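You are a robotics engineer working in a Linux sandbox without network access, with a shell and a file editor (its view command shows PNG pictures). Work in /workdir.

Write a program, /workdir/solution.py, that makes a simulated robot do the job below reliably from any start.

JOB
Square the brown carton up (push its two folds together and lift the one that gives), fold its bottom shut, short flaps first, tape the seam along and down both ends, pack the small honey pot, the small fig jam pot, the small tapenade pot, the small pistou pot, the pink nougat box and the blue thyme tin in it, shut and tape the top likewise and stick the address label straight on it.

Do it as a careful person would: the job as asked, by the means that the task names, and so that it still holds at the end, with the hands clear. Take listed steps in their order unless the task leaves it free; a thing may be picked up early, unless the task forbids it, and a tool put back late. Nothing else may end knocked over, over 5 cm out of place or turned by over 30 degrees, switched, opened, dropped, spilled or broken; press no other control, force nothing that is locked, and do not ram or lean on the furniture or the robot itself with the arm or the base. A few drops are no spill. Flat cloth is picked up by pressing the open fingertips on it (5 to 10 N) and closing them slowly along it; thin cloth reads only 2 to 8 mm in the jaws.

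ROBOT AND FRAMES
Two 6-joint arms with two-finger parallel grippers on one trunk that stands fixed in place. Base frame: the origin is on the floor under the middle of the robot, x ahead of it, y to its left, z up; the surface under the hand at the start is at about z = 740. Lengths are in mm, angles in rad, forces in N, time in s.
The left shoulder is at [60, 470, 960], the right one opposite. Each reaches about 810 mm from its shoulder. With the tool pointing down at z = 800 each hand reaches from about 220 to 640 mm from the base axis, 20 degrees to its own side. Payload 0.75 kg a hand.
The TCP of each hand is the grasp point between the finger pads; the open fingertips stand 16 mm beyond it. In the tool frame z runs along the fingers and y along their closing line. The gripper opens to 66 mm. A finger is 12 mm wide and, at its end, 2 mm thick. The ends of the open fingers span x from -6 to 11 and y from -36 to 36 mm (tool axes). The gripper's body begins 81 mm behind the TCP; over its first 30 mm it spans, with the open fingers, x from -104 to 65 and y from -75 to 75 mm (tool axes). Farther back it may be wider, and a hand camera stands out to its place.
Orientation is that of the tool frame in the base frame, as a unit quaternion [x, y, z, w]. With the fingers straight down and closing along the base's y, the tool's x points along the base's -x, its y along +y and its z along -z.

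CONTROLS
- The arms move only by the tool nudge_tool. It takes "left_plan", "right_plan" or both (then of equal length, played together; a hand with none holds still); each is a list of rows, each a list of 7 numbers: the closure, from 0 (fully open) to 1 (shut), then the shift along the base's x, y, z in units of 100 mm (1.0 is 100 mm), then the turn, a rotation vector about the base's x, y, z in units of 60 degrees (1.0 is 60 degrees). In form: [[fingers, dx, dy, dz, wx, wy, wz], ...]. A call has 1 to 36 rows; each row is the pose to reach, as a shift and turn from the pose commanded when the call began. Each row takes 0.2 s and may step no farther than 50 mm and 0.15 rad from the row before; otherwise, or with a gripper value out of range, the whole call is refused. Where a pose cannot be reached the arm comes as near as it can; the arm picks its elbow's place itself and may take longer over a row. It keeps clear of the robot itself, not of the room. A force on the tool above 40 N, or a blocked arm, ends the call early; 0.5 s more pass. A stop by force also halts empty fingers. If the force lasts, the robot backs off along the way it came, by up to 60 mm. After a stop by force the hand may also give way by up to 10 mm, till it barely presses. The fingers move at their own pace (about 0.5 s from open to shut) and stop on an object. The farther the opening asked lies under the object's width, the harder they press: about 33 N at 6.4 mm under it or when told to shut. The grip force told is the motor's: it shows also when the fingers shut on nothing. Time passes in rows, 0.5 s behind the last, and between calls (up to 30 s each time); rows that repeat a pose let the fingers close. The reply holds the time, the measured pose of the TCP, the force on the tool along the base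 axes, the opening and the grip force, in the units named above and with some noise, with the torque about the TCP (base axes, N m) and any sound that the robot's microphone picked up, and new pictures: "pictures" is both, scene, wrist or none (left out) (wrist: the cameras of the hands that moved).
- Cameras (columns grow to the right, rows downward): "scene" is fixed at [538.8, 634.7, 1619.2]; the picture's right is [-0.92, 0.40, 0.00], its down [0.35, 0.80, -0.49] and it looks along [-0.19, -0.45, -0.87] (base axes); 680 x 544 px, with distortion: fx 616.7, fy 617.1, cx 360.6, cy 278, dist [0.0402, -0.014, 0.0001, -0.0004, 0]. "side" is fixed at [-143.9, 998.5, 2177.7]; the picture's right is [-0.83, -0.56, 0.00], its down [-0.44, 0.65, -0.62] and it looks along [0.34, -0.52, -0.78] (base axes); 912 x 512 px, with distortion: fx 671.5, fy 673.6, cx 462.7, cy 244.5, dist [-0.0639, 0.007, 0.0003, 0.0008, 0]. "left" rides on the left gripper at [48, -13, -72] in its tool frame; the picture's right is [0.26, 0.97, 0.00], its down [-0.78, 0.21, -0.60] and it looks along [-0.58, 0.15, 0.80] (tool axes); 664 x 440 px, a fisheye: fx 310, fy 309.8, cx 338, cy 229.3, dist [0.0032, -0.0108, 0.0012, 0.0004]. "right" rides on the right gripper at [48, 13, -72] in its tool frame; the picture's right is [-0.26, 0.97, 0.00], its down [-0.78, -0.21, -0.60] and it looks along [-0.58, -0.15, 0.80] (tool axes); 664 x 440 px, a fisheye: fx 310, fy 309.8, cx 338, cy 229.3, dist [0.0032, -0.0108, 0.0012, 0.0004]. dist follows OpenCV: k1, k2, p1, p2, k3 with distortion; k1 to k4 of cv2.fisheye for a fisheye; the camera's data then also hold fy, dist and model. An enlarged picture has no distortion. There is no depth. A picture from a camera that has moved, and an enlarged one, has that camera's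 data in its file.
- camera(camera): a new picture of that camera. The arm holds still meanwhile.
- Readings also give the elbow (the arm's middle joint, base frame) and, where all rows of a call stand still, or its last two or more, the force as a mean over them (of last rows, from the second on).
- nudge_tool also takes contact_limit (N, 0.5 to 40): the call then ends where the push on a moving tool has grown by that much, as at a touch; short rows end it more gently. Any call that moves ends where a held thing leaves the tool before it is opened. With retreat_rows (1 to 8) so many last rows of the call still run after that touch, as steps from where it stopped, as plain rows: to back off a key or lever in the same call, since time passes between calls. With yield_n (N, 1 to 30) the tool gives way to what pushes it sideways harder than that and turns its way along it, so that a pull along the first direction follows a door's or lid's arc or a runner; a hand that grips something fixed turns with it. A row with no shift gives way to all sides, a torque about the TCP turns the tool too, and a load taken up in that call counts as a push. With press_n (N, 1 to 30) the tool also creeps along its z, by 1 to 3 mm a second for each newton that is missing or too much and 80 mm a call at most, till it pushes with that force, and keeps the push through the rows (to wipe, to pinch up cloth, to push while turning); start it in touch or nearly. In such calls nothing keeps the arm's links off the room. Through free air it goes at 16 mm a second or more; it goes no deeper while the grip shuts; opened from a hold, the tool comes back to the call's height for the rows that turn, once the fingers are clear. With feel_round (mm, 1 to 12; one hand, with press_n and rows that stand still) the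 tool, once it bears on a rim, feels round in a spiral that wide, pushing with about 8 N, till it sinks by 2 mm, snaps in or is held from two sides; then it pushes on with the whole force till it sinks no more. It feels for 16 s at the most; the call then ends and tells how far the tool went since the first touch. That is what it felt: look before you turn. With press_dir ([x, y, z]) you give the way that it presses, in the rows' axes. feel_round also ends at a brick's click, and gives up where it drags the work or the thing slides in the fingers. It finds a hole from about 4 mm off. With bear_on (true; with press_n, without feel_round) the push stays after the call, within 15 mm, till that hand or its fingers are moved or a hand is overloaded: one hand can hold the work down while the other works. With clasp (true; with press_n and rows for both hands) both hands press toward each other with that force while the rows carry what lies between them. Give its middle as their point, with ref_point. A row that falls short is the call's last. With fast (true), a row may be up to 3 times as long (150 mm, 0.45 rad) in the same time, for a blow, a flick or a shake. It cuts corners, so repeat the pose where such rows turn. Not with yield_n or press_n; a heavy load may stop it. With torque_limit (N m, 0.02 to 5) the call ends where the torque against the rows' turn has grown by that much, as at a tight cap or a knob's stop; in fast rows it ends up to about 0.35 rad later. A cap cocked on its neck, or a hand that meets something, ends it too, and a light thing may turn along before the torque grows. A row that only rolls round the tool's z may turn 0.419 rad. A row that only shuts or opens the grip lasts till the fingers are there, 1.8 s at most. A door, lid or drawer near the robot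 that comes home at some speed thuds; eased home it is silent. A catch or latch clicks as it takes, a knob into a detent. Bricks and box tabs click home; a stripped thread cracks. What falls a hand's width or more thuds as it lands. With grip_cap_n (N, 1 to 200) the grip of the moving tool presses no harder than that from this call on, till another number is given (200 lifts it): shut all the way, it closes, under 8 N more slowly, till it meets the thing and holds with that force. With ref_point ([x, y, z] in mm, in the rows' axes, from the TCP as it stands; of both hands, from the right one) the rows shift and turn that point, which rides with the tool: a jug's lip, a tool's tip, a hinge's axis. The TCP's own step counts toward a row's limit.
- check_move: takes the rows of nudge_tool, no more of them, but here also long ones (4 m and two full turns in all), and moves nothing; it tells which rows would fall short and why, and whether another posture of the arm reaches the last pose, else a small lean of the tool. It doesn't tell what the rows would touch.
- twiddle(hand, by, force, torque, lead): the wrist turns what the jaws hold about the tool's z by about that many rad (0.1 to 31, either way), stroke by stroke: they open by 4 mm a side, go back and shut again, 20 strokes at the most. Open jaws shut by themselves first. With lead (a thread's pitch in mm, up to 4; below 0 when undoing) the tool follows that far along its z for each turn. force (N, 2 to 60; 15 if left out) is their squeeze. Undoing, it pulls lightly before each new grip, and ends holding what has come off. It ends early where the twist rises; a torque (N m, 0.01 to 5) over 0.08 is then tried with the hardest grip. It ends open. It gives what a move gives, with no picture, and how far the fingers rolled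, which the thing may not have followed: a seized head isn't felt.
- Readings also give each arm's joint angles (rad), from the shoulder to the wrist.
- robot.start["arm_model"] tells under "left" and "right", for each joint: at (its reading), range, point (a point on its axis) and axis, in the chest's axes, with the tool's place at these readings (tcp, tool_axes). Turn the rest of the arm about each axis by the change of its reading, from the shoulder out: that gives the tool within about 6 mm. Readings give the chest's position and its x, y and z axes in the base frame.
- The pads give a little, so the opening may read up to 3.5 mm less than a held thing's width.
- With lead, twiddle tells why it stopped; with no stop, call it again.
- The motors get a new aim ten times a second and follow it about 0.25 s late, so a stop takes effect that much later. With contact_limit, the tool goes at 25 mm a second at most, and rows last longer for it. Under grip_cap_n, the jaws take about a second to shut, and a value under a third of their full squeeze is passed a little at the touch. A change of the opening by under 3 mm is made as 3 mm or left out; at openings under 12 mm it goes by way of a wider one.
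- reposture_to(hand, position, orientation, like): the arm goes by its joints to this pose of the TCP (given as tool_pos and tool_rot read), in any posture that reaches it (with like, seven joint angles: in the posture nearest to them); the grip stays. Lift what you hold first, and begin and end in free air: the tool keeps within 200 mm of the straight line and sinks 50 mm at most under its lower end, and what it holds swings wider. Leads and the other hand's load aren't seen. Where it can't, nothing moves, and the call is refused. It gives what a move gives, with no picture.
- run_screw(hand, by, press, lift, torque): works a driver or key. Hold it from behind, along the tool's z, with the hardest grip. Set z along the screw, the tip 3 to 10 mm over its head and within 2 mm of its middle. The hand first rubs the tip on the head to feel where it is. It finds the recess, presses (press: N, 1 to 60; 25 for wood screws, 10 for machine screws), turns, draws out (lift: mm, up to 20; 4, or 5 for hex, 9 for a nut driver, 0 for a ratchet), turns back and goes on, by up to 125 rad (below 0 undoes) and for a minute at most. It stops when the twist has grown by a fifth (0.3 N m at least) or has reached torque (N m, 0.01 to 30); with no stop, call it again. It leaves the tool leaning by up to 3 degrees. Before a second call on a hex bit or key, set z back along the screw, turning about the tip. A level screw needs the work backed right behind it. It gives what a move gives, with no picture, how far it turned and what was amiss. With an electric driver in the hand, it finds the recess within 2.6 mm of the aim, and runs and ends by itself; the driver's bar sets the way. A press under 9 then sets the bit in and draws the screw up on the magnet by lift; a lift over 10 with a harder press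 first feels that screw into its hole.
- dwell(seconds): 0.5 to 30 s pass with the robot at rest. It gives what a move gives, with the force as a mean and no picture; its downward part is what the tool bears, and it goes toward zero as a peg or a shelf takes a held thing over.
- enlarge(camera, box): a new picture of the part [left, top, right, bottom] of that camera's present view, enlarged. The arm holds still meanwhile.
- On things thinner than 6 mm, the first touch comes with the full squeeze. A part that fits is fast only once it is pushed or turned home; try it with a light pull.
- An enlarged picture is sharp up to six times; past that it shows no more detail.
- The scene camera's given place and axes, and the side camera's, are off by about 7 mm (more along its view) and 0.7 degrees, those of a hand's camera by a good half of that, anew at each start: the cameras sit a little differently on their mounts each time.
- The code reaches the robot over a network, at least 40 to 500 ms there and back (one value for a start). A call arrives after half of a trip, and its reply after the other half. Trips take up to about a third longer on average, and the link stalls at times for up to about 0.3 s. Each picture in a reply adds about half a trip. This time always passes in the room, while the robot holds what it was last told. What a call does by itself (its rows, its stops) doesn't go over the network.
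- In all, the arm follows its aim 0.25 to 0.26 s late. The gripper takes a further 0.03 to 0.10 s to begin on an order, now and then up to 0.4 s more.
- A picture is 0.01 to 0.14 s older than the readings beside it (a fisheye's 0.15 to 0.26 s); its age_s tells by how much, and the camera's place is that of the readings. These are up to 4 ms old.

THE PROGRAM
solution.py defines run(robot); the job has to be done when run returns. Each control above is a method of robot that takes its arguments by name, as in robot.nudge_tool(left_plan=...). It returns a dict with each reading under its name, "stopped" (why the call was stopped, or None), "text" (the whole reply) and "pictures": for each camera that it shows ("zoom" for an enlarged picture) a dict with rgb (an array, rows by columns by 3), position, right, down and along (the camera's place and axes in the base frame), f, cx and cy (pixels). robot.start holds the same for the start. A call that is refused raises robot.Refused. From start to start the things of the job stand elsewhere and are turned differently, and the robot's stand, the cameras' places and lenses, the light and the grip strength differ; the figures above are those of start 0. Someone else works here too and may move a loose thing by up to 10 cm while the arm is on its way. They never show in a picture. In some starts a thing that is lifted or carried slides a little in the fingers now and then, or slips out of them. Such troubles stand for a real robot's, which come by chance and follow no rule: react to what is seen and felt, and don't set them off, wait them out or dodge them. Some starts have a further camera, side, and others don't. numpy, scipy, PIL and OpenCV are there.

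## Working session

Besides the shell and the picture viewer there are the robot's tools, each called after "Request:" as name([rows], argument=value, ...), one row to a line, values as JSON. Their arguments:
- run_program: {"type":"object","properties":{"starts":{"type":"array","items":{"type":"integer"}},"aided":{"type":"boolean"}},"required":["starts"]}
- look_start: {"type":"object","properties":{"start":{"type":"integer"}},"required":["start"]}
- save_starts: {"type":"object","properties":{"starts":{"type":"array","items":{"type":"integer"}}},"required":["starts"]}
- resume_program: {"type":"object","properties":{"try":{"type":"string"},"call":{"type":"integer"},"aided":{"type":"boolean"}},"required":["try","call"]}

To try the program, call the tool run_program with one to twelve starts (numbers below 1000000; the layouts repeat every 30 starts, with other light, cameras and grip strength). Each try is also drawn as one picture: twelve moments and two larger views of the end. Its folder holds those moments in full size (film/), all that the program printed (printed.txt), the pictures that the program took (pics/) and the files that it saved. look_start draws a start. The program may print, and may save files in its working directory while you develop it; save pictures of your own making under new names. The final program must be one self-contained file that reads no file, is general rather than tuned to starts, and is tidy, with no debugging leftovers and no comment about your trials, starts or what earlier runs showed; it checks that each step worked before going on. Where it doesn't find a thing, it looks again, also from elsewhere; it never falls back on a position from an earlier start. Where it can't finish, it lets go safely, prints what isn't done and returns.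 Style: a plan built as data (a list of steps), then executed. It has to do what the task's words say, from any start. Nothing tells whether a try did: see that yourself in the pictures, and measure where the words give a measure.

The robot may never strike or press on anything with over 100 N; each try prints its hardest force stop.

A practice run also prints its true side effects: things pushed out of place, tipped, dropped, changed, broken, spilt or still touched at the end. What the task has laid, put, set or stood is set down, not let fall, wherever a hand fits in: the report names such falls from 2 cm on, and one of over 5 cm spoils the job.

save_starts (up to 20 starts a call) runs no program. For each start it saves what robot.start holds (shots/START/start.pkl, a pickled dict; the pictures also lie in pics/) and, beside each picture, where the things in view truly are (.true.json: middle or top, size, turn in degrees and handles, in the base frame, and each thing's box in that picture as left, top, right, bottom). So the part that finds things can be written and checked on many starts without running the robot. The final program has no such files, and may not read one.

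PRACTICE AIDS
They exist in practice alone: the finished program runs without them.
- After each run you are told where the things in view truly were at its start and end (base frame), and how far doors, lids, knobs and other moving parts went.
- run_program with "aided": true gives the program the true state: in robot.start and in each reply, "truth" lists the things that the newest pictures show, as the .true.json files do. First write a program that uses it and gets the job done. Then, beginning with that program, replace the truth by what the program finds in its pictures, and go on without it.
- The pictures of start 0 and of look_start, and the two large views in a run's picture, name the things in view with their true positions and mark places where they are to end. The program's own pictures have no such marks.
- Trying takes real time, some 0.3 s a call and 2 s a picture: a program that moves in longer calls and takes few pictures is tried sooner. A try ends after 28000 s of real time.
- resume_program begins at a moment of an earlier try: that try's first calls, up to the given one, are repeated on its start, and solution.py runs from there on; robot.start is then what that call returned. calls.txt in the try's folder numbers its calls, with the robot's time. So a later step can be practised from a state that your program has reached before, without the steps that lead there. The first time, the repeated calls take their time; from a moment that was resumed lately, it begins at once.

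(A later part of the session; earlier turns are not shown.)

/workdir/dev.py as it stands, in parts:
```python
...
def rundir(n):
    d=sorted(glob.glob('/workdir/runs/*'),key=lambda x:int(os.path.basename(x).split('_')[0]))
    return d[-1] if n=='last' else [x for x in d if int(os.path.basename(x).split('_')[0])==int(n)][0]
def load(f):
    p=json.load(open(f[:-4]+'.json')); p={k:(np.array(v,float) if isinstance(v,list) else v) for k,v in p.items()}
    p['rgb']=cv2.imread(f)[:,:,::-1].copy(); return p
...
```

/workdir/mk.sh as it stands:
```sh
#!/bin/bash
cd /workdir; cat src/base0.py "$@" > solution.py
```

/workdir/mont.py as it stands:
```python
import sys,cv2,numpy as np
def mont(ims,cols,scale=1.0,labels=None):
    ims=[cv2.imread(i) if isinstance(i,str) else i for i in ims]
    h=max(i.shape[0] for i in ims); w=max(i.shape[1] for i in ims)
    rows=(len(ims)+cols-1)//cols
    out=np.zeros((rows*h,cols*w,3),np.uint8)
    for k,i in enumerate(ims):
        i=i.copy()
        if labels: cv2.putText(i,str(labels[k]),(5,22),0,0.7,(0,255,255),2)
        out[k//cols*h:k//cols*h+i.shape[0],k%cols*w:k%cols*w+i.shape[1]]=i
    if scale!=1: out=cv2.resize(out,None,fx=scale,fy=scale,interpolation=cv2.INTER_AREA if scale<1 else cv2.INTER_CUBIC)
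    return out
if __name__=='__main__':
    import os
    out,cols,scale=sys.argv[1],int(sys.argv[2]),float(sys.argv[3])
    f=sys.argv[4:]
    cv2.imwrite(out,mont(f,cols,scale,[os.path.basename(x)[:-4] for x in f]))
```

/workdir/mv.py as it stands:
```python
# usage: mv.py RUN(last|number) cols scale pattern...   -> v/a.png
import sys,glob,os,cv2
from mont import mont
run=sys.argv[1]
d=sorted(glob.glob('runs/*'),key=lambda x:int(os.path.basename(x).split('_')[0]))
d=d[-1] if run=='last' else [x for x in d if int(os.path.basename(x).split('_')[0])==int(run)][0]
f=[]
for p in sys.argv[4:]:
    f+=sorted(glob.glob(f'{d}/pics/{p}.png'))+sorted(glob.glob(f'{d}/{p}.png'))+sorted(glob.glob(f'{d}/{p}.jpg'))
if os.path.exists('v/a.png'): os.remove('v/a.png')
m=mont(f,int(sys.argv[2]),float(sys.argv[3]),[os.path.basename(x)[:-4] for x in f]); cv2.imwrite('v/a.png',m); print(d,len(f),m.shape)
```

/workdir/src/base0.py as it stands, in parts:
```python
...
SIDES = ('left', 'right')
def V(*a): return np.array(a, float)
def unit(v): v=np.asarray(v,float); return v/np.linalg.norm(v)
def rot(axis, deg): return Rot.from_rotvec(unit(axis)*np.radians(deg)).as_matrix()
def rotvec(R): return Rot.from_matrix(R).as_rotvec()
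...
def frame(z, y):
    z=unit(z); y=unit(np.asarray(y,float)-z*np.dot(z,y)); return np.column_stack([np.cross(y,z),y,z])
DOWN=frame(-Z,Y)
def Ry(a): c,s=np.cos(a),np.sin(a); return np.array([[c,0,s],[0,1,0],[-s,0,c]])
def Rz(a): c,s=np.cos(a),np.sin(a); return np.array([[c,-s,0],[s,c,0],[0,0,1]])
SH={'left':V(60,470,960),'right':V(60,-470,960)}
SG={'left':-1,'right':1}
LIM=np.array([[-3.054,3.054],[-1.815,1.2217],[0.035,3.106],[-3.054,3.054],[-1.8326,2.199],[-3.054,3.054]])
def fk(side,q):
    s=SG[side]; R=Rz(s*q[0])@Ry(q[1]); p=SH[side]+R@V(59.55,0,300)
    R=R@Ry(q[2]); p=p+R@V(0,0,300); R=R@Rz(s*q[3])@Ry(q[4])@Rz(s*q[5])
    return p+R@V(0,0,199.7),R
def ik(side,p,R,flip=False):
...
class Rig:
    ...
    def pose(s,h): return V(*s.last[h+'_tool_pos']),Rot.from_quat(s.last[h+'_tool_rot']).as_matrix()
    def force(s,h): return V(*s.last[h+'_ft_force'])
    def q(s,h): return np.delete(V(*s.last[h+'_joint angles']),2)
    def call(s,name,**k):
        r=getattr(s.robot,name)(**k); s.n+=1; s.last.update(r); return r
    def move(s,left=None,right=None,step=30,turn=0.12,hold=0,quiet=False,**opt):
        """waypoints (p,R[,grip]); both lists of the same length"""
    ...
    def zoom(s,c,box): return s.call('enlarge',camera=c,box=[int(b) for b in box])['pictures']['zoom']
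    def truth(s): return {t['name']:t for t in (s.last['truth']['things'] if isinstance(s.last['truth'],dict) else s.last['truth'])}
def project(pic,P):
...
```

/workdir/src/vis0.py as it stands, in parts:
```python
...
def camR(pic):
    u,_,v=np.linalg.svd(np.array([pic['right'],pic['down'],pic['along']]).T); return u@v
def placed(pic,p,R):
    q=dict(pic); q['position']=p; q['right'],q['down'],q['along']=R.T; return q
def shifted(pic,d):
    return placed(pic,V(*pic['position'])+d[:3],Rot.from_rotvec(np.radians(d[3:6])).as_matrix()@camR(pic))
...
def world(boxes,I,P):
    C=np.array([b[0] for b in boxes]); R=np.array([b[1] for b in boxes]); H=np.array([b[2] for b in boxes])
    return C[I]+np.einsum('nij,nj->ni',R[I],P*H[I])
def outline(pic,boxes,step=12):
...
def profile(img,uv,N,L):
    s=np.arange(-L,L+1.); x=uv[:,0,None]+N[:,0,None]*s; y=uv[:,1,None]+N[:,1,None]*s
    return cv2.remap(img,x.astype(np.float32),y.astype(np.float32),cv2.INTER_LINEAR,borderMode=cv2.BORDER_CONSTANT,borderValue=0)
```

View /workdir/v/a.png

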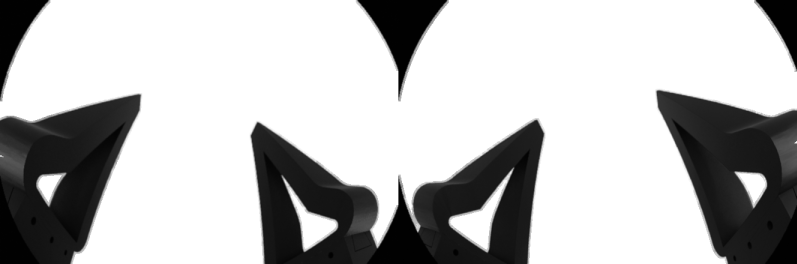

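```bash
cd /workdir; cat > cal1.py <<'E'
from dev import *
exec(open('src/vis0.py').read())
def carton(th,dims=None,flaps=None):
    # frame: x along the tube (bottom at -x), y along the front wall, z up from the table
    t,Lf,HL,HS,sl,ss=dims if dims is not None else (3.5,97,45.5,42,3,3)
    th=np.radians(th); A=V(0,105,t); B=V(0,-105,t); u=V(0,-np.cos(th),np.sin(th))*190; C=B+u; D=A+u
    out=[]
    for k,(a,b) in enumerate(((A,B),(B,C),(C,D),(D,A))):
        d=unit(b-a); n=np.cross(X,d); w=np.linalg.norm(b-a)/2; H=HS if k%2 else HL
        R=np.column_stack([X,d,n]); c=(a+b)/2+n*t/2
        out.append((c,R,V(H,w,t/2)))
        for s in(-1,1): out.append((c+X*s*(H+Lf/2),R,V(Lf/2,w-(ss if k%2 else sl),t/2)))
    return out
def put(boxes,p,R): return [(p+R@c,R@r,h) for c,r,h in boxes]
def feats(pic):
    f=cv2.GaussianBlur(pic['rgb'].astype(np.float32),(0,0),0.6); r,g,b=f[...,0],f[...,1],f[...,2]
    return (r-g)/(r+g+20),r
def measure(pic,F,mask,boxes,L):
    I,P,uv,N=outline(pic,boxes)
    h,w=mask.shape; ok=(uv[:,0]>3)&(uv[:,0]<w-4)&(uv[:,1]>3)&(uv[:,1]<h-4); I,P,uv,N=I[ok],P[ok],uv[ok],N[ok]
    c=profile(F[0],uv,N,L+4); r=profile(F[1],uv,N,L+4); m=profile(1-mask.astype(np.float32),uv,N,L+4)
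    n=2*L+1; ins=c[:,0:n]; out=c[:,8:8+n]
    sc=np.minimum(ins-0.0,0.06)+np.minimum(-out,0.06)+ (r[:,3:3+n]-r[:,5:5+n])/600
    sc[(ins<0.02)|(out>0.0)|(m[:,0:n]<1)|(m[:,8:8+n]<1)|(r[:,0:n]<70)]=-1
    k=sc.argmax(1); ok=sc.max(1)>0.05; i=np.arange(len(k))
    gr=np.maximum(r[:,:-2]-r[:,2:],0); win=k[:,None]+3+np.arange(-2,3); gw=gr[i[:,None],win]**2
    off=(gw*(win-3-L)).sum(1)/(gw.sum(1)+1e-6)
    ok&=gw.sum(1)>200
    return I[ok],P[ok],(uv+N*off[:,None])[ok],N[ok]
if __name__=='__main__':
    L=pickle.load(open('runs/006_start3/log.pkl','rb'))
    Fs=[f for f in sorted(glob.glob('runs/006_start3/pics/*.png')) if not os.path.basename(f).startswith('000')]
    mk=lambda dims: put(carton(2,dims),V(440,125,740),np.eye(3))
    dims=V(3.5,97,45.5,42,3,3); pics=[load(f) for f in Fs]; FF=[feats(p) for p in pics]; D=np.zeros((len(pics),6)); M=[None]*len(pics)
    masks={h:np.load(f'v/mask_{h}.npy') for h in SIDES}
    def res(i,d,b): I,P,uv,N=M[i]; return ((project(shifted(pics[i],d),world(b,I,P))-uv)*N).sum(1)
    for it,Lr in enumerate((40,25,12,6,4,4,3)):
        b=mk(dims)
        for i,p in enumerate(pics):
            M[i]=measure(shifted(p,D[i]),FF[i],masks[L[i]['h']],b,Lr)
            D[i]=least_squares(lambda d:np.r_[res(i,d,b),d[:3]/30,d[3:]/10],D[i],loss='soft_l1',f_scale=Lr/10).x
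        if it>=3:
            # dims by Schur complement
            H=np.zeros((6,6)); g=np.zeros(6); bs=[mk(dims+0.1*e) for e in np.eye(6)]
            for i in range(len(pics)):
                r=res(i,D[i],b); w=1/np.sqrt(1+(r/.4)**2); J=np.array([(res(i,D[i]+e*.01,b)-r)/.01 for e in np.eye(6)]).T*w[:,None]; K=np.array([(res(i,D[i],x)-r)/.1 for x in bs]).T*w[:,None]
                Pm=np.eye(len(r))-J@np.linalg.solve(J.T@J+1e-3*np.eye(6),J.T); H+=K.T@Pm@K; g+=K.T@Pm@(r*w)
            H+=np.diag([1e6,1e-3,1e6,1e6,1e-3,1e-3]); dims=dims-np.linalg.solve(H,g); print(dims)
    b=mk(dims); out=[]
    for i,p in enumerate(pics):
        r=res(i,D[i],b); J=np.array([(res(i,D[i]+e*.01,b)-r)/.01 for e in np.eye(6)]).T; Hs=J.T@J
        sd=np.sqrt(np.diag(np.linalg.inv(Hs+1e-4*np.eye(6))))*.5; R=L[i]['pose'][1]
        out.append(dict(L[i],d=D[i],H=Hs,pic={k:v for k,v in p.items() if k!='rgb'},M=M[i],W=world(b,*M[i][:2])))
        if i%4==0: print(L[i]['h'][0],len(r),'%.2f'%np.median(abs(r)),'base',D[i],'tool',D[i][:3]@R,D[i][3:]@R,'sd',sd[:3].max().round(1),'q',L[i]['q'])
    pickle.dump(out,open('v/cal3.pkl','wb'))
E
time python3 cal1.py
```

```text
[ 3.5 96.4 45.5 42.   3.5  3.5]
[ 3.5 96.1 45.5 42.   3.8  3.7]
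[ 3.5 95.9 45.5 42.   3.9  3.8]
[ 3.5 95.9 45.5 42.   4.   3.8]
l 38 0.15 base [  3.5  -5.  -10.8  -0.4  -1.4   7.9] tool [-3.7 -5.1 10.7] [ 0.5 -1.4 -7.9] sd 43.4 q [ 0.1 -0.2  2.  -0.   1.4  0.1]
l 80 0.23 base [-14.6  -5.1  -0.3  -2.1  -3.    7.8] tool [  0.2 -15.   -3.8] [-1.3 -0.7 -8.5] sd 1.4 q [ 0.7  0.   1.8 -0.3  1.3 -0.4]
l 87 0.10 base [ -1.4 -10.4   2.5   4.1   4.4   6.3] tool [ 3.7 -8.4  5.6] [ 0.4 -1.4 -8.6] sd 1.6 q [0.3 0.5 1.1 0.8 1.7 0.7]
l 122 0.08 base [-1.7 -7.4  1.3  2.7  4.   7.2] tool [ 1.9 -6.4  3.7] [ 0.  -1.1 -8.5] sd 1.4 q [0.3 0.6 1.2 0.7 1.5 0.2]
l 120 0.28 base [-9.8 -1.   0.3  3.7  1.   7.7] tool [ 4.9 -7.3  4.4] [-1.2 -1.1 -8.5] sd 1.2 q [ 0.1  0.   1.8  0.4  1.7 -0.8]
l 65 0.22 base [-8.8 -2.  -0.2  2.3 -2.6  7.8] tool [-1.  -8.6  2.7] [-1.  -0.6 -8.5] sd 1.6 q [ 0.7  0.5  1.5  0.1  1.6 -0.8]
l 74 0.15 base [ -6.6 -13.9  -3.8  -0.3  -2.4   8.1] tool [  7.5 -13.9   1.1] [ 0.3 -0.9 -8.4] sd 1.8 q [ 1.   0.4  1.2 -0.1  1.6  1.1]
l 84 0.13 base [-10.5  -1.7  -1.1   0.3  -0.4   8.4] tool [ 5.2 -9.1  1.9] [-1.3 -1.3 -8.3] sd 1.0 q [ 0.4  0.3  1.8  0.2  1.1 -0.6]
r 86 0.18 base [ 0.2 -2.1 -4.4 -0.8  1.1  2.4] tool [ 2.8 -2.8  2.8] [-1.2  2.1 -1.4] sd 1.5 q [ 0.5  0.2  1.7  0.6  1.4 -0.8]
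r 66 0.10 base [ 1.1  3.7 -3.2 -1.4  1.1  2.3] tool [-0.6  1.8  4.6] [ 1.1  2.  -1.8] sd 0.9 q [0.7 0.1 2.  0.5 0.7 0.3]
r 86 0.23 base [ 5.5 -2.1  1.8 -1.5  1.7  2. ] tool [-1.8 -4.5 -3.8] [-0.1  2.9 -1.1] sd 1.3 q [ 0.5 -0.   1.9  0.3  1.6 -0.3]
r 75 0.28 base [ 2.3  2.1 -0.9 -1.3  1.1  2.4] tool [-3.2  0.1  0.1] [ 1.   2.7 -0.7] sd 1.0 q [0.7 0.7 1.1 0.7 1.6 0. ]
r 95 0.08 base [-1.8  3.2 -3.  -0.9  0.4  2.4] tool [-0.5  0.8  4.6] [ 2.   1.5 -0.9] sd 1.6 q [0.5 0.7 1.1 0.8 1.7 0.4]
r 58 0.14 base [ 4.5  3.5 -3.5 -2.   1.4  1.3] tool [-4.3  3.8  3.4] [ 2.4  1.1 -0.8] sd 0.9 q [0.8 0.6 1.1 0.2 1.4 0.9]
r 90 0.27 base [ 4.7 -7.1 -7.5 -0.6  2.6  1.6] tool [ 9.1 -5.2  4.1] [-3.   0.6 -0.6] sd 1.1 q [ 0.2  0.2  1.6  0.3  1.5 -1.5]
r 84 0.26 base [ 1.8  0.6 -0.7 -2.1  0.7  1.7] tool [-1.  -1.8  0.2] [-0.1  2.7 -0.8] sd 0.9 q [ 0.8  0.5  1.1  0.3  1.7 -0.5]
real	0m8.188s
user	0m7.846s
sys	0m0.383s
```

```bash
cd /workdir; cat > cal2.py <<'E'
from dev import *
exec(open('src/vis0.py').read())
import sys
np.set_printoptions(precision=2)
O=pickle.load(open(sys.argv[1] if len(sys.argv)>1 else 'v/cal3.pkl','rb'))
def chain(side,q):
    s=SG[side]; R1=Rz(s*q[0]); R2=R1@Ry(q[1]); e=SH[side]+R2@V(59.55,0,300); R3=R2@Ry(q[2]); w=e+R3@V(0,0,300); R4=R3@Rz(s*q[3]); R5=R4@Ry(q[4]); R6=R5@Rz(s*q[5])
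    pts=[SH[side],SH[side],e,w,w,w]; ax=[s*Z,R1[:,1],R1[:,1],s*R3[:,2],R4[:,1],s*R5[:,2]]
    m=[(1,.79,SH[side]+R2@V(20,0,206)),(2,.32,e+R3@V(0,0,105)),(3,.41,e+R3@V(0,0,250)),(4,.115,w+R5@V(0,0,46)),(5,.55,w+R6@V(-12,0,112))]
    tau=[sum(ax[j]@np.cross(c-pts[j],V(0,0,-9.81*k))/1000 for l,k,c in m if l>=j) for j in range(6)]
    return V(*tau)
for h in SIDES:
    S=[o for o in O if o['h']==h and len(o['W'])>50]
    for o in S:
        p,R=o['pose']; o['mount']=(R.T@(o['pic']['position']-p),R.T@camR(o['pic'])); o['qq']=ik(h,p,R,o['q'][4]<0); o['tau']=chain(h,o['q'])
        o['qc']=ik(h,*o['cmd'],o['q'][4]<0)
    print(h,'mount',np.mean([o['mount'][0] for o in S],0),np.std([o['mount'][0] for o in S],0))
    def campose(o,x):
        dq=x[:6]+x[12:18]*o['tau']+x[18:24]*np.tanh((o['qc']-o['qq'])*300)+x[30:36]*np.tanh(o['tau']*20)+x[36:42]*o['qq']
        p,R=fk(h,o['qq']+np.radians(dq)); pc=p+R@(o['mount'][0]+x[6:9]); Rc=R@Rot.from_rotvec(np.radians(x[9:12])).as_matrix()@o['mount'][1]
        B=Rot.from_rotvec(np.radians(x[27:30])).as_matrix()
        return SH[h]+B@(pc-SH[h])+x[24:27],B@Rc
    def res(x,split=False):
        out=[((project(placed(o['pic'],*campose(o,x)),o['W'])-o['M'][2])*o['M'][3]).sum(1) for o in S]
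        return out if split else np.concatenate(out)
    pri=np.r_[[5]*6,[4]*3,[.5]*3,[2]*6,[1]*6,[5]*3,[1]*3,[1]*6,[1]*6]
    for name,use in (('offsets+mount',np.r_[0:12]),('+sag',np.r_[0:18]),('+sag+backlash',np.r_[0:24]),('+sag+base',np.r_[0:18,24:30]),('+sag+gravplay',np.r_[0:18,30:36]),('+sag+gain',np.r_[0:18,36:42]),('all',np.r_[0:42])):
        def full(y): x=np.zeros(42); x[use]=y; return x
        y=least_squares(lambda y:np.r_[res(full(y)),y/pri[use]*2],np.zeros(len(use)),loss='soft_l1').x; x=full(y)
        r=res(x); print(' ',name,'med %.2f p90 %.2f'%(np.median(abs(r)),np.percentile(abs(r),90)),*[x[i:i+6] for i in range(0,42,6) if i in use])
E
time python3 cal2.py
```

```text
left mount [ 48.02 -12.57 -72.25] [0.28 0.39 0.2 ]
  offsets+mount med 0.47 p90 1.81 [ 0.27  0.03  0.48 -0.03 -1.5   8.4 ] [ 6.    1.07 -0.99 -0.14 -0.15 -0.04]
  +sag med 0.41 p90 1.73 [ 0.22 -0.55  0.77  0.03 -1.64  8.36] [ 5.45  1.12 -0.24 -0.12 -0.07 -0.05] [-0.    0.05 -0.01  0.23 -0.09 -1.08]
  +sag+backlash med 0.41 p90 1.62 [ 0.24 -0.43  0.71  0.   -1.57  8.41] [ 5.87  1.22 -0.37 -0.14 -0.14 -0.05] [-0.    0.04 -0.02  0.16 -0.05 -0.82] [ 0.04  0.   -0.01  0.02 -0.05  0.01]
  +sag+base med 0.29 p90 1.26 [-0.11  1.04 -0.68 -0.08 -1.45  8.16] [ 5.    2.15  1.08 -0.02 -0.12 -0.08] [-0.   -0.05  0.1  -0.12 -0.01 -0.85] [-8.31 -0.67  1.5   0.18 -0.44  0.  ]
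  +sag+gravplay med 0.42 p90 1.73 [ 0.23 -0.53  0.73  0.02 -1.64  8.39] [ 5.42  1.13 -0.26 -0.12 -0.08 -0.05] [-0.    0.05 -0.    0.18 -0.18  0.02] [ 0.   -0.02  0.03  0.02  0.02 -0.11]
  +sag+gain med 0.39 p90 1.52 [ 0.04  0.36  0.25 -0.09 -1.8   8.44] [ 5.52  1.14  0.33 -0.12 -0.18 -0.08] [-0.   -0.17  0.08  0.57  0.25 -4.1 ] [0.39 1.11 0.08 0.37 0.26 0.07]
  all med 0.27 p90 1.19 [-0.07  1.2  -0.69 -0.12 -1.82  8.2 ] [ 5.    2.06  1.19 -0.02 -0.2  -0.07] [-0.   -0.04 -0.04 -0.    0.49  0.07] [-0.02 -0.02  0.01  0.03  0.01  0.04] [-9.02 -0.35  2.44  0.14 -0.43  0.  ] [-0.    0.04 -0.03  0.04  0.06 -0.04] [-0.04 -0.02  0.12  0.12  0.37  0.03]
right mount [ 48.35  12.73 -73.25] [0.23 0.28 0.19]
  offsets+mount med 0.58 p90 1.66 [ 0.17  0.84 -0.98 -1.16  1.84 -0.88] [ 0.1   1.59  2.7  -0.23  0.24  0.01]
  +sag med 0.41 p90 1.56 [ 0.34  2.4  -2.35 -1.35  1.98 -0.66] [ 2.25  1.95 -0.29 -0.18 -0.05 -0.02] [ 0.   -0.12  0.23 -0.75 -0.86 -2.05]
  +sag+backlash med 0.41 p90 1.52 [ 0.37  2.38 -2.29 -1.34  1.97 -0.66] [ 2.23  1.95 -0.28 -0.17 -0.07 -0.01] [ 0.   -0.12  0.21 -0.73 -0.84 -0.76] [-0.02 -0.02  0.01 -0.01  0.01  0.07]
  +sag+base med 0.39 p90 1.32 [ 0.57  1.41 -1.66 -1.31  2.01 -0.45] [ 1.61  3.25 -0.64 -0.05  0.01 -0.02] [ 0.   -0.07  0.17 -0.79 -0.7  -1.16] [ 3.78 -1.72 -4.32  0.21  0.13  0.02]
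  +sag+gravplay med 0.41 p90 1.56 [ 0.35  2.34 -2.31 -1.37  1.96 -0.62] [ 2.27  1.97 -0.46 -0.18 -0.05 -0.02] [-0.   -0.12  0.24 -0.72 -1.01  0.83] [ 0.    0.07 -0.07 -0.04  0.03 -0.29]
  +sag+gain med 0.39 p90 1.48 [ 0.38  1.76 -2.47 -1.38  1.7  -0.65] [ 2.36  1.65 -0.25 -0.23 -0.11 -0.01] [ 0.    0.03  0.16 -0.67 -0.48 -2.65] [-0.01 -0.54  0.18  0.06  0.23 -0.08]
  all med 0.38 p90 1.31 [ 0.42  1.13 -1.03 -1.38  1.66 -0.34] [ 1.57  3.24 -0.21 -0.09  0.02 -0.02] [-0.   -0.03  0.08 -0.48 -0.58  0.44] [-0.02 -0.03  0.    0.    0.04  0.12] [ 5.39 -0.69 -3.63  0.45 -0.04  0.02] [ 0.    0.04 -0.04 -0.01  0.07 -0.17] [0.36 0.02 0.08 0.01 0.21 0.03]
real	0m17.202s
user	0m27.898s
sys	0m0.166s
```

```bash
cd /workdir; cat > t1.py <<'E'
from dev import *
exec(open('cal2.py').read().split('for h in SIDES')[0].split("'rb'))")[1])
np.set_printoptions(precision=2)
L=pickle.load(open('runs/006_start3/log.pkl','rb'))
for h in SIDES:
    S=[o for o in L if o['h']==h]; rows=[]
    for a,b in zip(S[:-1],S[1:]):
        qc=ik(h,*b['cmd']); qm=ik(h,*b['pose']); 
        w=rotvec(a['cmd'][1]@b['cmd'][1].T); qp=ik(h,b['cmd'][0]+.1*(a['cmd'][0]-b['cmd'][0]),Rot.from_rotvec(.1*w).as_matrix()@b['cmd'][1])
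        rows.append((np.degrees(qm-qc),np.degrees(qc-qp),chain(h,qm)))
    E,Dq,T=map(np.array,zip(*rows))
    for j in range(6):
        A=np.column_stack([np.ones(len(E)),np.tanh(Dq[:,j]/.2),T[:,j],np.tanh(Dq[:,j]/.2)*abs(T[:,j])]); x=np.linalg.lstsq(A,E[:,j],rcond=1e-6)[0]
        print(h,j,'std',E[:,j].std().round(2),'fit',x,'res',(E[:,j]-A@x).std().round(2),'tau',T[:,j].min().round(1),T[:,j].max().round(1))
    if h=='left':
        for k in range(10): print(E[k],Dq[k],T[k,1:3])
E
python3 t1.py
```

```text
left 0 std 0.24 fit [-0.2  -0.07  0.    0.  ] res 0.23 tau 0.0 0.0
left 1 std 0.58 fit [-0.18 -0.46  0.12 -0.01] res 0.36 tau 3.5 7.6
left 2 std 0.68 fit [-0.38 -0.86  0.24  0.14] res 0.52 tau 2.6 3.3
left 3 std 0.7 fit [-0.16 -0.41 -1.34 -0.71] res 0.56 tau -0.5 0.2
left 4 std 0.57 fit [-0.19 -0.45 -1.43  1.3 ] res 0.47 tau -0.4 0.2
left 5 std 0.48 fit [-0.21  0.05 14.55 -4.57] res 0.42 tau -0.0 0.0
[-0.21  0.15  0.95 -0.64 -0.33  0.03] [ 1.91  6.7  -9.3   0.83  2.81  1.43] [7.39 3.19]
[-0.46  1.43  0.09  0.3  -0.37  0.18] [ 1.02 -0.81  0.73 -1.78 -0.66 -3.45] [7.23 3.29]
[ 0.02  0.7  -0.16 -0.82  1.03  0.08] [ 1.    0.3  -0.69 -0.09 -0.15  9.59] [7.39 3.29]
[-0.12  0.86 -0.69  0.81  0.35 -0.64] [ -2.47  -3.39   3.53  -0.98  -1.57 -12.35] [4.37 3.29]
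[-0.23  0.43 -0.04  0.89  0.51  0.37] [-1.42  6.69 -8.32 -0.3   6.52 -4.52] [7.63 2.8 ]
[-0.16  1.38 -0.28  0.58  0.79 -0.27] [-0.35 -2.67  3.32  1.82 -3.65 -1.38] [5.61 2.98]
[-0.21  0.33 -0.37 -0.83 -0.1   0.89] [ 0.36 -4.35  5.41  4.38 -2.68 11.37] [3.45 2.75]
[-0.2  -0.52  1.36 -0.87 -0.68  0.42] [ 0.48  4.32 -8.16  0.32  2.83  2.56] [6.86 3.18]
[-0.52  0.28  0.19  0.58 -0.11  0.49] [ 0.38 -0.19  1.63 -1.91 -2.41 -7.9 ] [7.34 3.09]
[-0.62  1.11 -0.57  0.9   0.6  -0.2 ] [ 0.1  -2.84  4.85 -3.33 -3.72 -0.67] [4.5  2.71]
right 0 std 0.33 fit [-0.45 -0.18  0.    0.  ] res 0.29 tau 0.0 0.0
right 1 std 1.06 fit [-1.37 -0.49  0.28 -0.06] res 0.74 tau 3.2 8.2
right 2 std 1.34 fit [ 3.52 -0.7  -1.38  0.07] res 1.25 tau 2.5 3.4
right 3 std 0.75 fit [ 1.07 -0.34  0.88  0.39] res 0.68 tau -0.5 0.1
right 4 std 1.48 fit [ 1.6  -0.33  0.27 -0.58] res 1.43 tau -0.3 0.2
right 5 std 0.84 fit [ -0.36   0.13  31.45 -12.08] res 0.58 tau -0.0 0.1
```

```bash
cd /workdir; cat > exp/e3.py <<'E'
def run(robot):
    g=Rig(robot); log=[]; rng=np.random.default_rng(1)
    def rec(tag): log.append((tag,g.last['clock'],{h:(g.cmd[h],g.pose(h),g.force(h),V(*g.last[h+'_ft_torque'])) for h in SIDES}))
    P={'left':V(400,250,1000),'right':V(400,-250,1000)}
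    g.move(**{h:(P[h],DOWN) for h in SIDES},quiet=True); rec('a')
    for k in range(4): g.call('dwell',seconds=1); rec('dwell')
    q0={h:ik(h,P[h],DOWN) for h in SIDES}
    for a in list(np.arange(0,4.1,.5))+list(np.arange(3.5,-4.1,-.5))+list(np.arange(-3.5,.1,.5)):
        g.move(**{h:fk(h,q0[h]+np.radians(a)*V(1,1,-1,1,1,1)) for h in SIDES},quiet=True); rec('ramp')
    for k in range(30):
        dq={h:np.radians(rng.uniform(-1,1,6)*V(15,12,12,20,20,30)) for h in SIDES}
        cur={h:ik(h,*g.cmd[h]) for h in SIDES}
        g.move(**{h:[fk(h,cur[h]+(q0[h]+dq[h]-cur[h])*s) for s in np.linspace(0,1,9)[1:]] for h in SIDES},step=48,turn=.148,quiet=True); rec('jump')
        g.call('dwell',seconds=1); rec('after')
    pickle.dump(log,open('log.pkl','wb'))
E
./mk.sh exp/e3.py
```

```text
(no output)
```

Request:
run_program(starts=[3])

```text
start 3: the program ran to its end; ended at 181 s after 98 calls; force stops 0; side effects: none; picture: runs/007_start3/film.png
truly, at the start (base frame, mm): brown carton middle [440.0, 125.0, 742.0], turned -90.0 degrees; small honey pot middle [395.0, 328.0, 769.0], turned -179.0 degrees; brown carton inside top [400.0, 125.0, 838.0], turned -90.0 degrees; small fig jam pot middle [307.0, 326.0, 769.0], turned -179.0 degrees; small tapenade pot middle [393.0, 410.0, 769.0], turned -179.0 degrees; small pistou pot middle [305.0, 408.0, 769.0], turned -179.0 degrees; pink nougat box middle [392.0, 492.0, 762.0], turned -179.0 degrees; blue thyme tin middle [304.0, 490.0, 765.0], turned -179.0 degrees; address label middle [492.0, -265.0, 815.0], turned -90.0 degrees; brown carton back bottom flap middle [346.0, -65.0, 752.0], turned to 0.0 degrees (shut 90.0, open 0.0); brown carton back wall middle [440.0, -65.0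, 752.0], turned to 178.0 degrees (shut 90.0, open 0.0); brown carton left bottom flap middle [350.0, 135.0, 749.0], turned to 0.0 degrees (shut 90.0, open 0.0); brown carton front bottom flap middle [346.0, 125.0, 742.0], turned to 0.0 degrees (shut 90.0, open 0.0); brown carton left wall middle [440.0, 135.0, 749.0], turned to 2.0 degrees (shut 90.0, open 0.0); preserves board middle [349.0, 409.0, 744.0], turned -179.0 degrees; brown carton back top flap middle [534.0, -65.0, 752.0], turned to 0.0 degrees (shut 90.0, open 0.0)
truly, at the end (base frame, mm): brown carton middle [440.0, 125.0, 742.0], turned -90.0 degrees; small honey pot middle [395.0, 328.0, 769.0], turned -179.0 degrees; brown carton inside top [400.0, 125.0, 838.0], turned -90.0 degrees; small fig jam pot middle [307.0, 326.0, 769.0], turned -179.0 degrees; small tapenade pot middle [393.0, 410.0, 769.0], turned -179.0 degrees; small pistou pot middle [305.0, 408.0, 769.0], turned -179.0 degrees; pink nougat box middle [392.0, 492.0, 762.0], turned -179.0 degrees; blue thyme tin middle [304.0, 490.0, 765.0], turned -179.0 degrees; address label middle [492.0, -265.0, 815.0], turned -90.0 degrees; brown carton left wall middle [440.0, 135.0, 749.0], turned to 2.0 degrees (shut 90.0, open 0.0); label feeder middle [520.0, -265.0, 777.0], turned -90.0 degrees; brown carton left bottom flap middle [350.0, 135.0, 749.0], turned to 0.0 degrees (shut 90.0, open 0.0); brown carton left top flap middle [530.0, 135.0, 749.0], turned to 0.0 degrees (shut 90.0, open 0.0); red tape gun middle [440.0, -400.0, 769.0], turned 0.0 degrees; brown carton front bottom flap middle [346.0, 125.0, 742.0], turned to 0.0 degrees (shut 90.0, open 0.0); brown carton front top flap middle [534.0, 125.0, 742.0], turned to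 0.0 degrees (shut 90.0, open 0.0)
truly, parts that move: brown carton back bottom flap turns from 90 (shut) to 0 (open) degrees: 0 at the start, 0 to 0 on the way, 0 at the end; brown carton back wall turns from 90 (shut) to 0 (open) degrees: 178 at the start, 178 to 178 on the way, 178 at the end; brown carton left bottom flap turns from 90 (shut) to 0 (open) degrees: 0 at the start, 0 to 0 on the way, 0 at the end; brown carton front bottom flap turns from 90 (shut) to 0 (open) degrees: 0 at the start, 0 to 0 on the way, 0 at the end; brown carton left wall turns from 90 (shut) to 0 (open) degrees: 2 at the start, 2 to 2 on the way, 2 at the end; brown carton back top flap turns from 90 (shut) to 0 (open) degrees: 0 at the start, 0 to 0 on the way, 0 at the end; brown carton left top flap turns from 90 (shut) to 0 (open) degrees: 0 at the start, 0 to 0 on the way, 0 at the end; brown carton front top flap turns from 90 (shut) to 0 (open) degrees: 0 at the start, 0 to 0 on the way, 0 at the end
```

```bash
cd /workdir; cat > t1.py <<'E'
from dev import *
exec(open('cal2.py').read().split('for h in SIDES')[0].split("'rb'))")[1])
np.set_printoptions(precision=2)
L=pickle.load(open(rundir('last')+'/log.pkl','rb'))
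for tag,t,d in L[:38:2]:
    h='right'; c,m,F,T=d[h]; print(tag,t,np.degrees(ik(h,*m)-ik(h,*c)),F, np.degrees(ik('left',*d['left'][1])-ik('left',*d['left'][0])))
for h in SIDES:
  for off in (0,1):
    S=L[38+off::2]; qc=np.array([ik(h,*d[h][0]) for _,_,d in S]); qm=np.array([ik(h,*d[h][1]) for _,_,d in S]); E=np.degrees(qm-qc)[1:]; Dq=np.degrees(np.diff(qc,axis=0)); T=np.array([chain(h,q) for q in qm])[1:]
    o=[]
    for j in range(6):
        A=np.column_stack([np.ones(len(E)),np.tanh(Dq[:,j]/1.5),T[:,j]*(j in(1,2))]); x=np.linalg.lstsq(A,E[:,j],rcond=1e-6)[0]
        o.append(f'{x} {(E[:,j]-A@x).std():.2f}')
    print(h,S[0][0],*o,sep=' | ')
E
python3 t1.py
```

```text
a 2.5 [-0.36  0.85 -1.69  0.6   1.13  0.02] [8.2 5.2 1.5] [-0.05  0.24  0.35 -0.17  0.2  -0.36]
dwell 6.4 [-0.35  0.66 -1.39  0.67  1.12 -0.1 ] [7.8 4.5 0.9] [-0.04  0.37  0.07 -0.24  0.25 -0.34]
dwell 10.1 [-0.35  0.59 -1.31  0.67  1.11 -0.1 ] [6.4 4.4 1.3] [ 0.01  0.38  0.01 -0.3   0.21 -0.29]
ramp 12.3 [-0.62  0.13 -0.91  0.39  0.81 -0.51] [ 2.8 -0.1 -0.5] [-0.2  -0.13  0.57 -0.57 -0.21  0.04]
ramp 14.5 [-0.59 -0.76 -0.1   0.59  0.6  -0.63] [-6.6 -5.4 -3.7] [-0.02 -0.13  0.75 -0.77 -0.26  0.1 ]
ramp 16.7 [-0.66 -1.11  0.45  0.54  0.11 -0.93] [-6.6 -5.5 -2.5] [-0.06 -0.2   0.69 -0.68 -0.06  0.04]
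ramp 18.9 [-0.5  -0.95  0.2   0.47  0.33 -0.27] [-6.3 -6.1 -3.2] [-0.16 -0.28  0.85 -0.54 -0.25 -0.21]
ramp 21.1 [ 0.02 -0.4  -0.34  0.79  0.5   0.11] [1.1 1.9 1.1] [ 0.35  0.5   0.2  -0.37 -0.22  0.28]
ramp 23.2 [-0.12  0.43 -0.97  0.76  0.8   0.17] [8.7 5.8 0.8] [ 0.34  1.38 -0.44 -0.21  0.29  0.36]
ramp 25.5 [-0.16  0.44 -1.15  1.08  0.93 -0.37] [7.5 6.  1.1] [ 0.25  1.18 -0.27 -0.04  0.08  0.38]
ramp 27.8 [-0.02  0.47 -1.1   0.84  0.89  0.14] [7.4 5.4 1. ] [ 0.33  1.13 -0.4  -0.14  0.33  0.39]
ramp 30.0 [-0.01  0.72 -1.54  1.02  1.26 -0.31] [8.  6.2 2.1] [ 0.54  1.23 -0.39 -0.38  0.22  0.79]
ramp 32.1 [-0.04  0.54 -1.36  1.    1.29  0.04] [7.8 5.7 1.4] [ 0.4   1.05 -0.28 -0.32  0.23  0.48]
ramp 34.4 [ 0.04  0.35 -1.11  0.89  1.   -0.16] [7.9 6.2 1.1] [ 0.5   1.07 -0.23 -0.3  -0.03  0.67]
ramp 36.6 [-0.08  0.39 -1.27  1.01  1.15 -0.58] [8.4 4.8 1. ] [ 0.26  1.11 -0.22 -0.   -0.18  0.25]
ramp 38.8 [-0.59 -0.03 -0.87  0.82  0.74 -1.05] [5.8 2.3 0.1] [-0.24  0.59  0.16 -0.46 -0.2  -0.17]
ramp 41.2 [-0.62 -0.95 -0.18  0.63  0.86 -0.67] [-6.7 -4.7 -3.2] [-0.19 -0.22  0.86 -0.55 -0.11 -0.33]
ramp 43.4 [-0.64 -0.97 -0.    0.9   0.57 -1.  ] [-6.9 -5.6 -3.2] [-0.28 -0.1   0.63 -0.46 -0.01 -0.17]
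ramp 45.6 [-0.69 -1.    0.08  0.75  0.72 -0.61] [-7.5 -5.2 -2.9] [-0.17 -0.37  1.02 -0.82 -0.28 -0.18]
left | jump | [ 0.08 -0.27  0.  ] 0.19 | [-0.16 -0.66  0.12] 0.27 | [ 0.46 -0.51 -0.02] 0.25 | [-0.46 -0.35  0.  ] 0.33 | [-0.16 -0.1   0.  ] 0.23 | [ 0.2  -0.16  0.  ] 0.33
left | after | [ 0.07 -0.26  0.  ] 0.20 | [-0.21 -0.61  0.13] 0.24 | [ 0.35 -0.37  0.  ] 0.23 | [-0.45 -0.27  0.  ] 0.35 | [-0.14 -0.01  0.  ] 0.19 | [ 0.22 -0.08  0.  ] 0.32
right | jump | [-0.34 -0.21  0.  ] 0.29 | [-0.36 -0.76  0.05] 0.45 | [-0.28 -0.18 -0.13] 0.52 | [ 0.81 -0.18  0.  ] 0.54 | [ 0.85 -0.06  0.  ] 0.38 | [-0.43 -0.31  0.  ] 0.56
right | after | [-0.33 -0.19  0.  ] 0.29 | [-0.44 -0.71  0.07] 0.47 | [ 0.   -0.08 -0.23] 0.53 | [ 0.8  -0.11  0.  ] 0.54 | [0.86 0.   0.  ] 0.39 | [-0.42 -0.26  0.  ] 0.57
```

```bash
cd /workdir
cat > src/rig1.py <<'E'
FRIC=np.radians([.25,.68,.5,.25,.1,.2])
CAL3={'left':dict(dq=[-.11,1.04-.05*6,-.68+.1*3,-.08,-1.45,8.16],base=[-8.3,-.7,1.5],tilt=[.18,-.44,0],mount=[5,2.15,1.08,-.02,-.12,-.08]),
      'right':dict(dq=[.57,1.41-.07*6,-1.66+.17*3,-1.31,2.01,-.45],base=[3.8,-1.7,-4.3],tilt=[.21,.13,.02],mount=[1.6,3.25,-.64,-.05,0,0])}
def expm(w): return Rot.from_rotvec(w).as_matrix()
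def near_ik(h,p,R,ref):
    c=[q for q in (ik(h,p,R),ik(h,p,R,True)) if q is not None]
    if not c: raise ValueError(f'{h} cannot reach {p}')
    return min(c,key=lambda q:np.abs(q-ref)[3:].sum())
class Rig2(Rig):
    def __init__(s,robot,cal=CAL3,state=None):
        Rig.__init__(s,robot); s.cal=cal
        s.cmd={h:(s.cmd[h][0],DOWN) for h in SIDES}
        s.hyst={h:np.zeros(6) for h in SIDES}; s.bias={h:np.zeros(6) for h in SIDES}
        if state: s.__dict__.update(state)
        else: s.aim={h:s.true(h) for h in SIDES}
    def save(s,name='s'):
        pickle.dump({k:getattr(s,k) for k in('cmd','hyst','bias','aim','grip','n')}|getattr(s,'extra',{}),open(f'state_{s.n}.pkl','wb')); print('SAVED',name,s.n)
    def true(s,h):
        c=s.cal[h]; p,R=fk(h,near_ik(h,*s.pose(h),s.q(h))+np.radians(c['dq'])); B=expm(np.radians(c['tilt']))
        return SH[h]+B@(p-SH[h])+c['base'],B@R
    def qfor(s,h,p,R,ref):
        c=s.cal[h]; B=expm(np.radians(c['tilt']))
        return near_ik(h,SH[h]+B.T@(p-c['base']-SH[h]),B.T@R,ref)-np.radians(c['dq'])
    def go(s,left=None,right=None,step=25,turn=0.11,hold=0,quiet=False,**opt):
        ways={h:(w if isinstance(w,list) else [w]) for h,w in (('left',left),('right',right)) if w is not None}
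        rows={h:[] for h in ways}; cur={h:(*s.aim[h],s.grip[h]) for h in ways}
        for k in range(max(len(w) for w in ways.values())):
            tg={}
            for h,w in ways.items():
                t=w[min(k,len(w)-1)]
                tg[h]=(cur[h][0] if t[0] is None else V(*t[0]),cur[h][1] if t[1] is None else t[1],t[2] if len(t)>2 else cur[h][2])
            n=max(1,int(np.ceil(max(max(np.linalg.norm(tg[h][0]-cur[h][0])/step,np.linalg.norm(rotvec(tg[h][1]@cur[h][1].T))/turn) for h in ways))))
            for h in ways:
                w=rotvec(tg[h][1]@cur[h][1].T)
                for i in range(1,n+1): rows[h].append((cur[h][0]+(tg[h][0]-cur[h][0])*i/n,expm(w*i/n)@cur[h][1],tg[h][2]))
            cur=tg
        out={}
        for h in ways:
            rows[h]+=[rows[h][-1]]*hold; q=s.qfor(h,*s.aim[h],s.q(h)); out[h]=[]
            for p,R,g in rows[h]:
                q1=s.qfor(h,p,R,q); s.hyst[h]=np.clip(s.hyst[h]+(q1-q)/np.radians(.5),-1,1); q=q1
                if ((q<LIM[:,0])|(q>LIM[:,1])).any(): print('LIMIT',h,p,np.round(q,2).tolist())
                out[h].append((*fk(h,q+FRIC*s.hyst[h]-s.bias[h]),g))
        r=s.move(**out,step=49.5,turn=.149,quiet=True,**opt)
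        for h in ways:
            s.aim[h]=s.true(h) if r['stopped'] else cur[h][:2]
            if not quiet: s.tell(h)
        return r
    def tell(s,h):
        p,R=s.true(h); print(f'#{s.n} t{s.last["clock"]:.0f} {h[0]} at',p,'err',p-s.aim[h][0],np.degrees(rotvec(R@s.aim[h][1].T)),'F',s.force(h),'gap',s.last[h+'_finger_gap'],s.last[h+'_grasp_force'])
    def settle(s,*hs,n=1,gain=.8):
        for _ in range(n):
            for h in hs: s.bias[h]=s.bias[h]+gain*(near_ik(h,*s.pose(h),s.q(h))-s.qfor(h,*s.aim[h],s.q(h)))
            s.go(**{h:(None,None) for h in hs},quiet=True)
    def state(s,c='scene'):
        s.cam(c); T=s.truth()
        print('   ',T.get('brown carton',{}).get('centre'),T.get('brown carton',{}).get('yaw'),T.get('brown carton',{}).get('tilt'),{n[13:].replace(' flap','').replace('bottom','B').replace('top','T'):t['now'] for n,t in T.items() if 'now' in t}); return T
    def shot(s,c,p,size=200):
        pic=s.robot.start['pictures'][c] if c in s.robot.start.get('pictures',{}) and 'dist' in s.robot.start['pictures'][c] else None
        if pic is None or c in SIDES: pic=s.cams[c]
        u=project(pic,V(*p))[0]; r=size*pic['f']/np.linalg.norm(V(*p)-pic['position'])
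        return s.zoom(c,[u[0]-r,u[1]-r*.56,u[0]+r,u[1]+r*.56])
E
cat > mk.sh <<'E'
#!/bin/bash
# mk.sh exp.py [statefile]
cd /workdir; cat src/base0.py src/vis0.py src/rig1.py > solution.py
python3 - "$2" "${3:-3}" >> solution.py <<'P'
import sys,pickle
print('STATE=None' if not sys.argv[1] else 'STATE=pickle.loads(%r)'%open(sys.argv[1],'rb').read())
s=pickle.load(open(f'shots/{sys.argv[2]}/start.pkl','rb'))
print('Rig2.cams=pickle.loads(%r)'%pickle.dumps({c:{k:v for k,v in s['pictures'][c].items() if k!='rgb'} for c in('scene','side')}))
P
cat "$1" >> solution.py
E
cat > exp/e4.py <<'E'
def run(robot):
    g=Rig2(robot); log=[]
    cam=V(*g.cams['scene']['position']); p=V(450,200,1000); d=unit(p-cam); z=unit(np.cross(Z,d)); z=-z if z[1]>0 else z; z=unit(z+.5*np.cross(d,z)*-np.sign(np.cross(d,z)[2]))
    g.go(right=(V(350,-350,1000),DOWN),left=(p,DOWN))
    y1=np.cross(z,d); y1*=np.sign(y1[1])
    for y in (y1,d*np.sign(d[1]), ):
        for gr in (0,1):
            g.go(left=(p,frame(z,y),gr),hold=3); pic=g.shot('scene',p-z*70,130); log.append(({k:v for k,v in pic.items()},g.true('left')))
    pickle.dump(log,open('log.pkl','wb'))
    g.go(left=(V(440,240,850),rot(X,-30)@rot(Z,-90)@DOWN,0),right=(V(410,-180,850),rot(X,10)@rot(Z,90)@DOWN,0))
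    g.settle('left','right'); g.tell('left'); g.tell('right'); g.cam('scene'); g.save()
E
./mk.sh exp/e4.py
```

```text
(no output)
```

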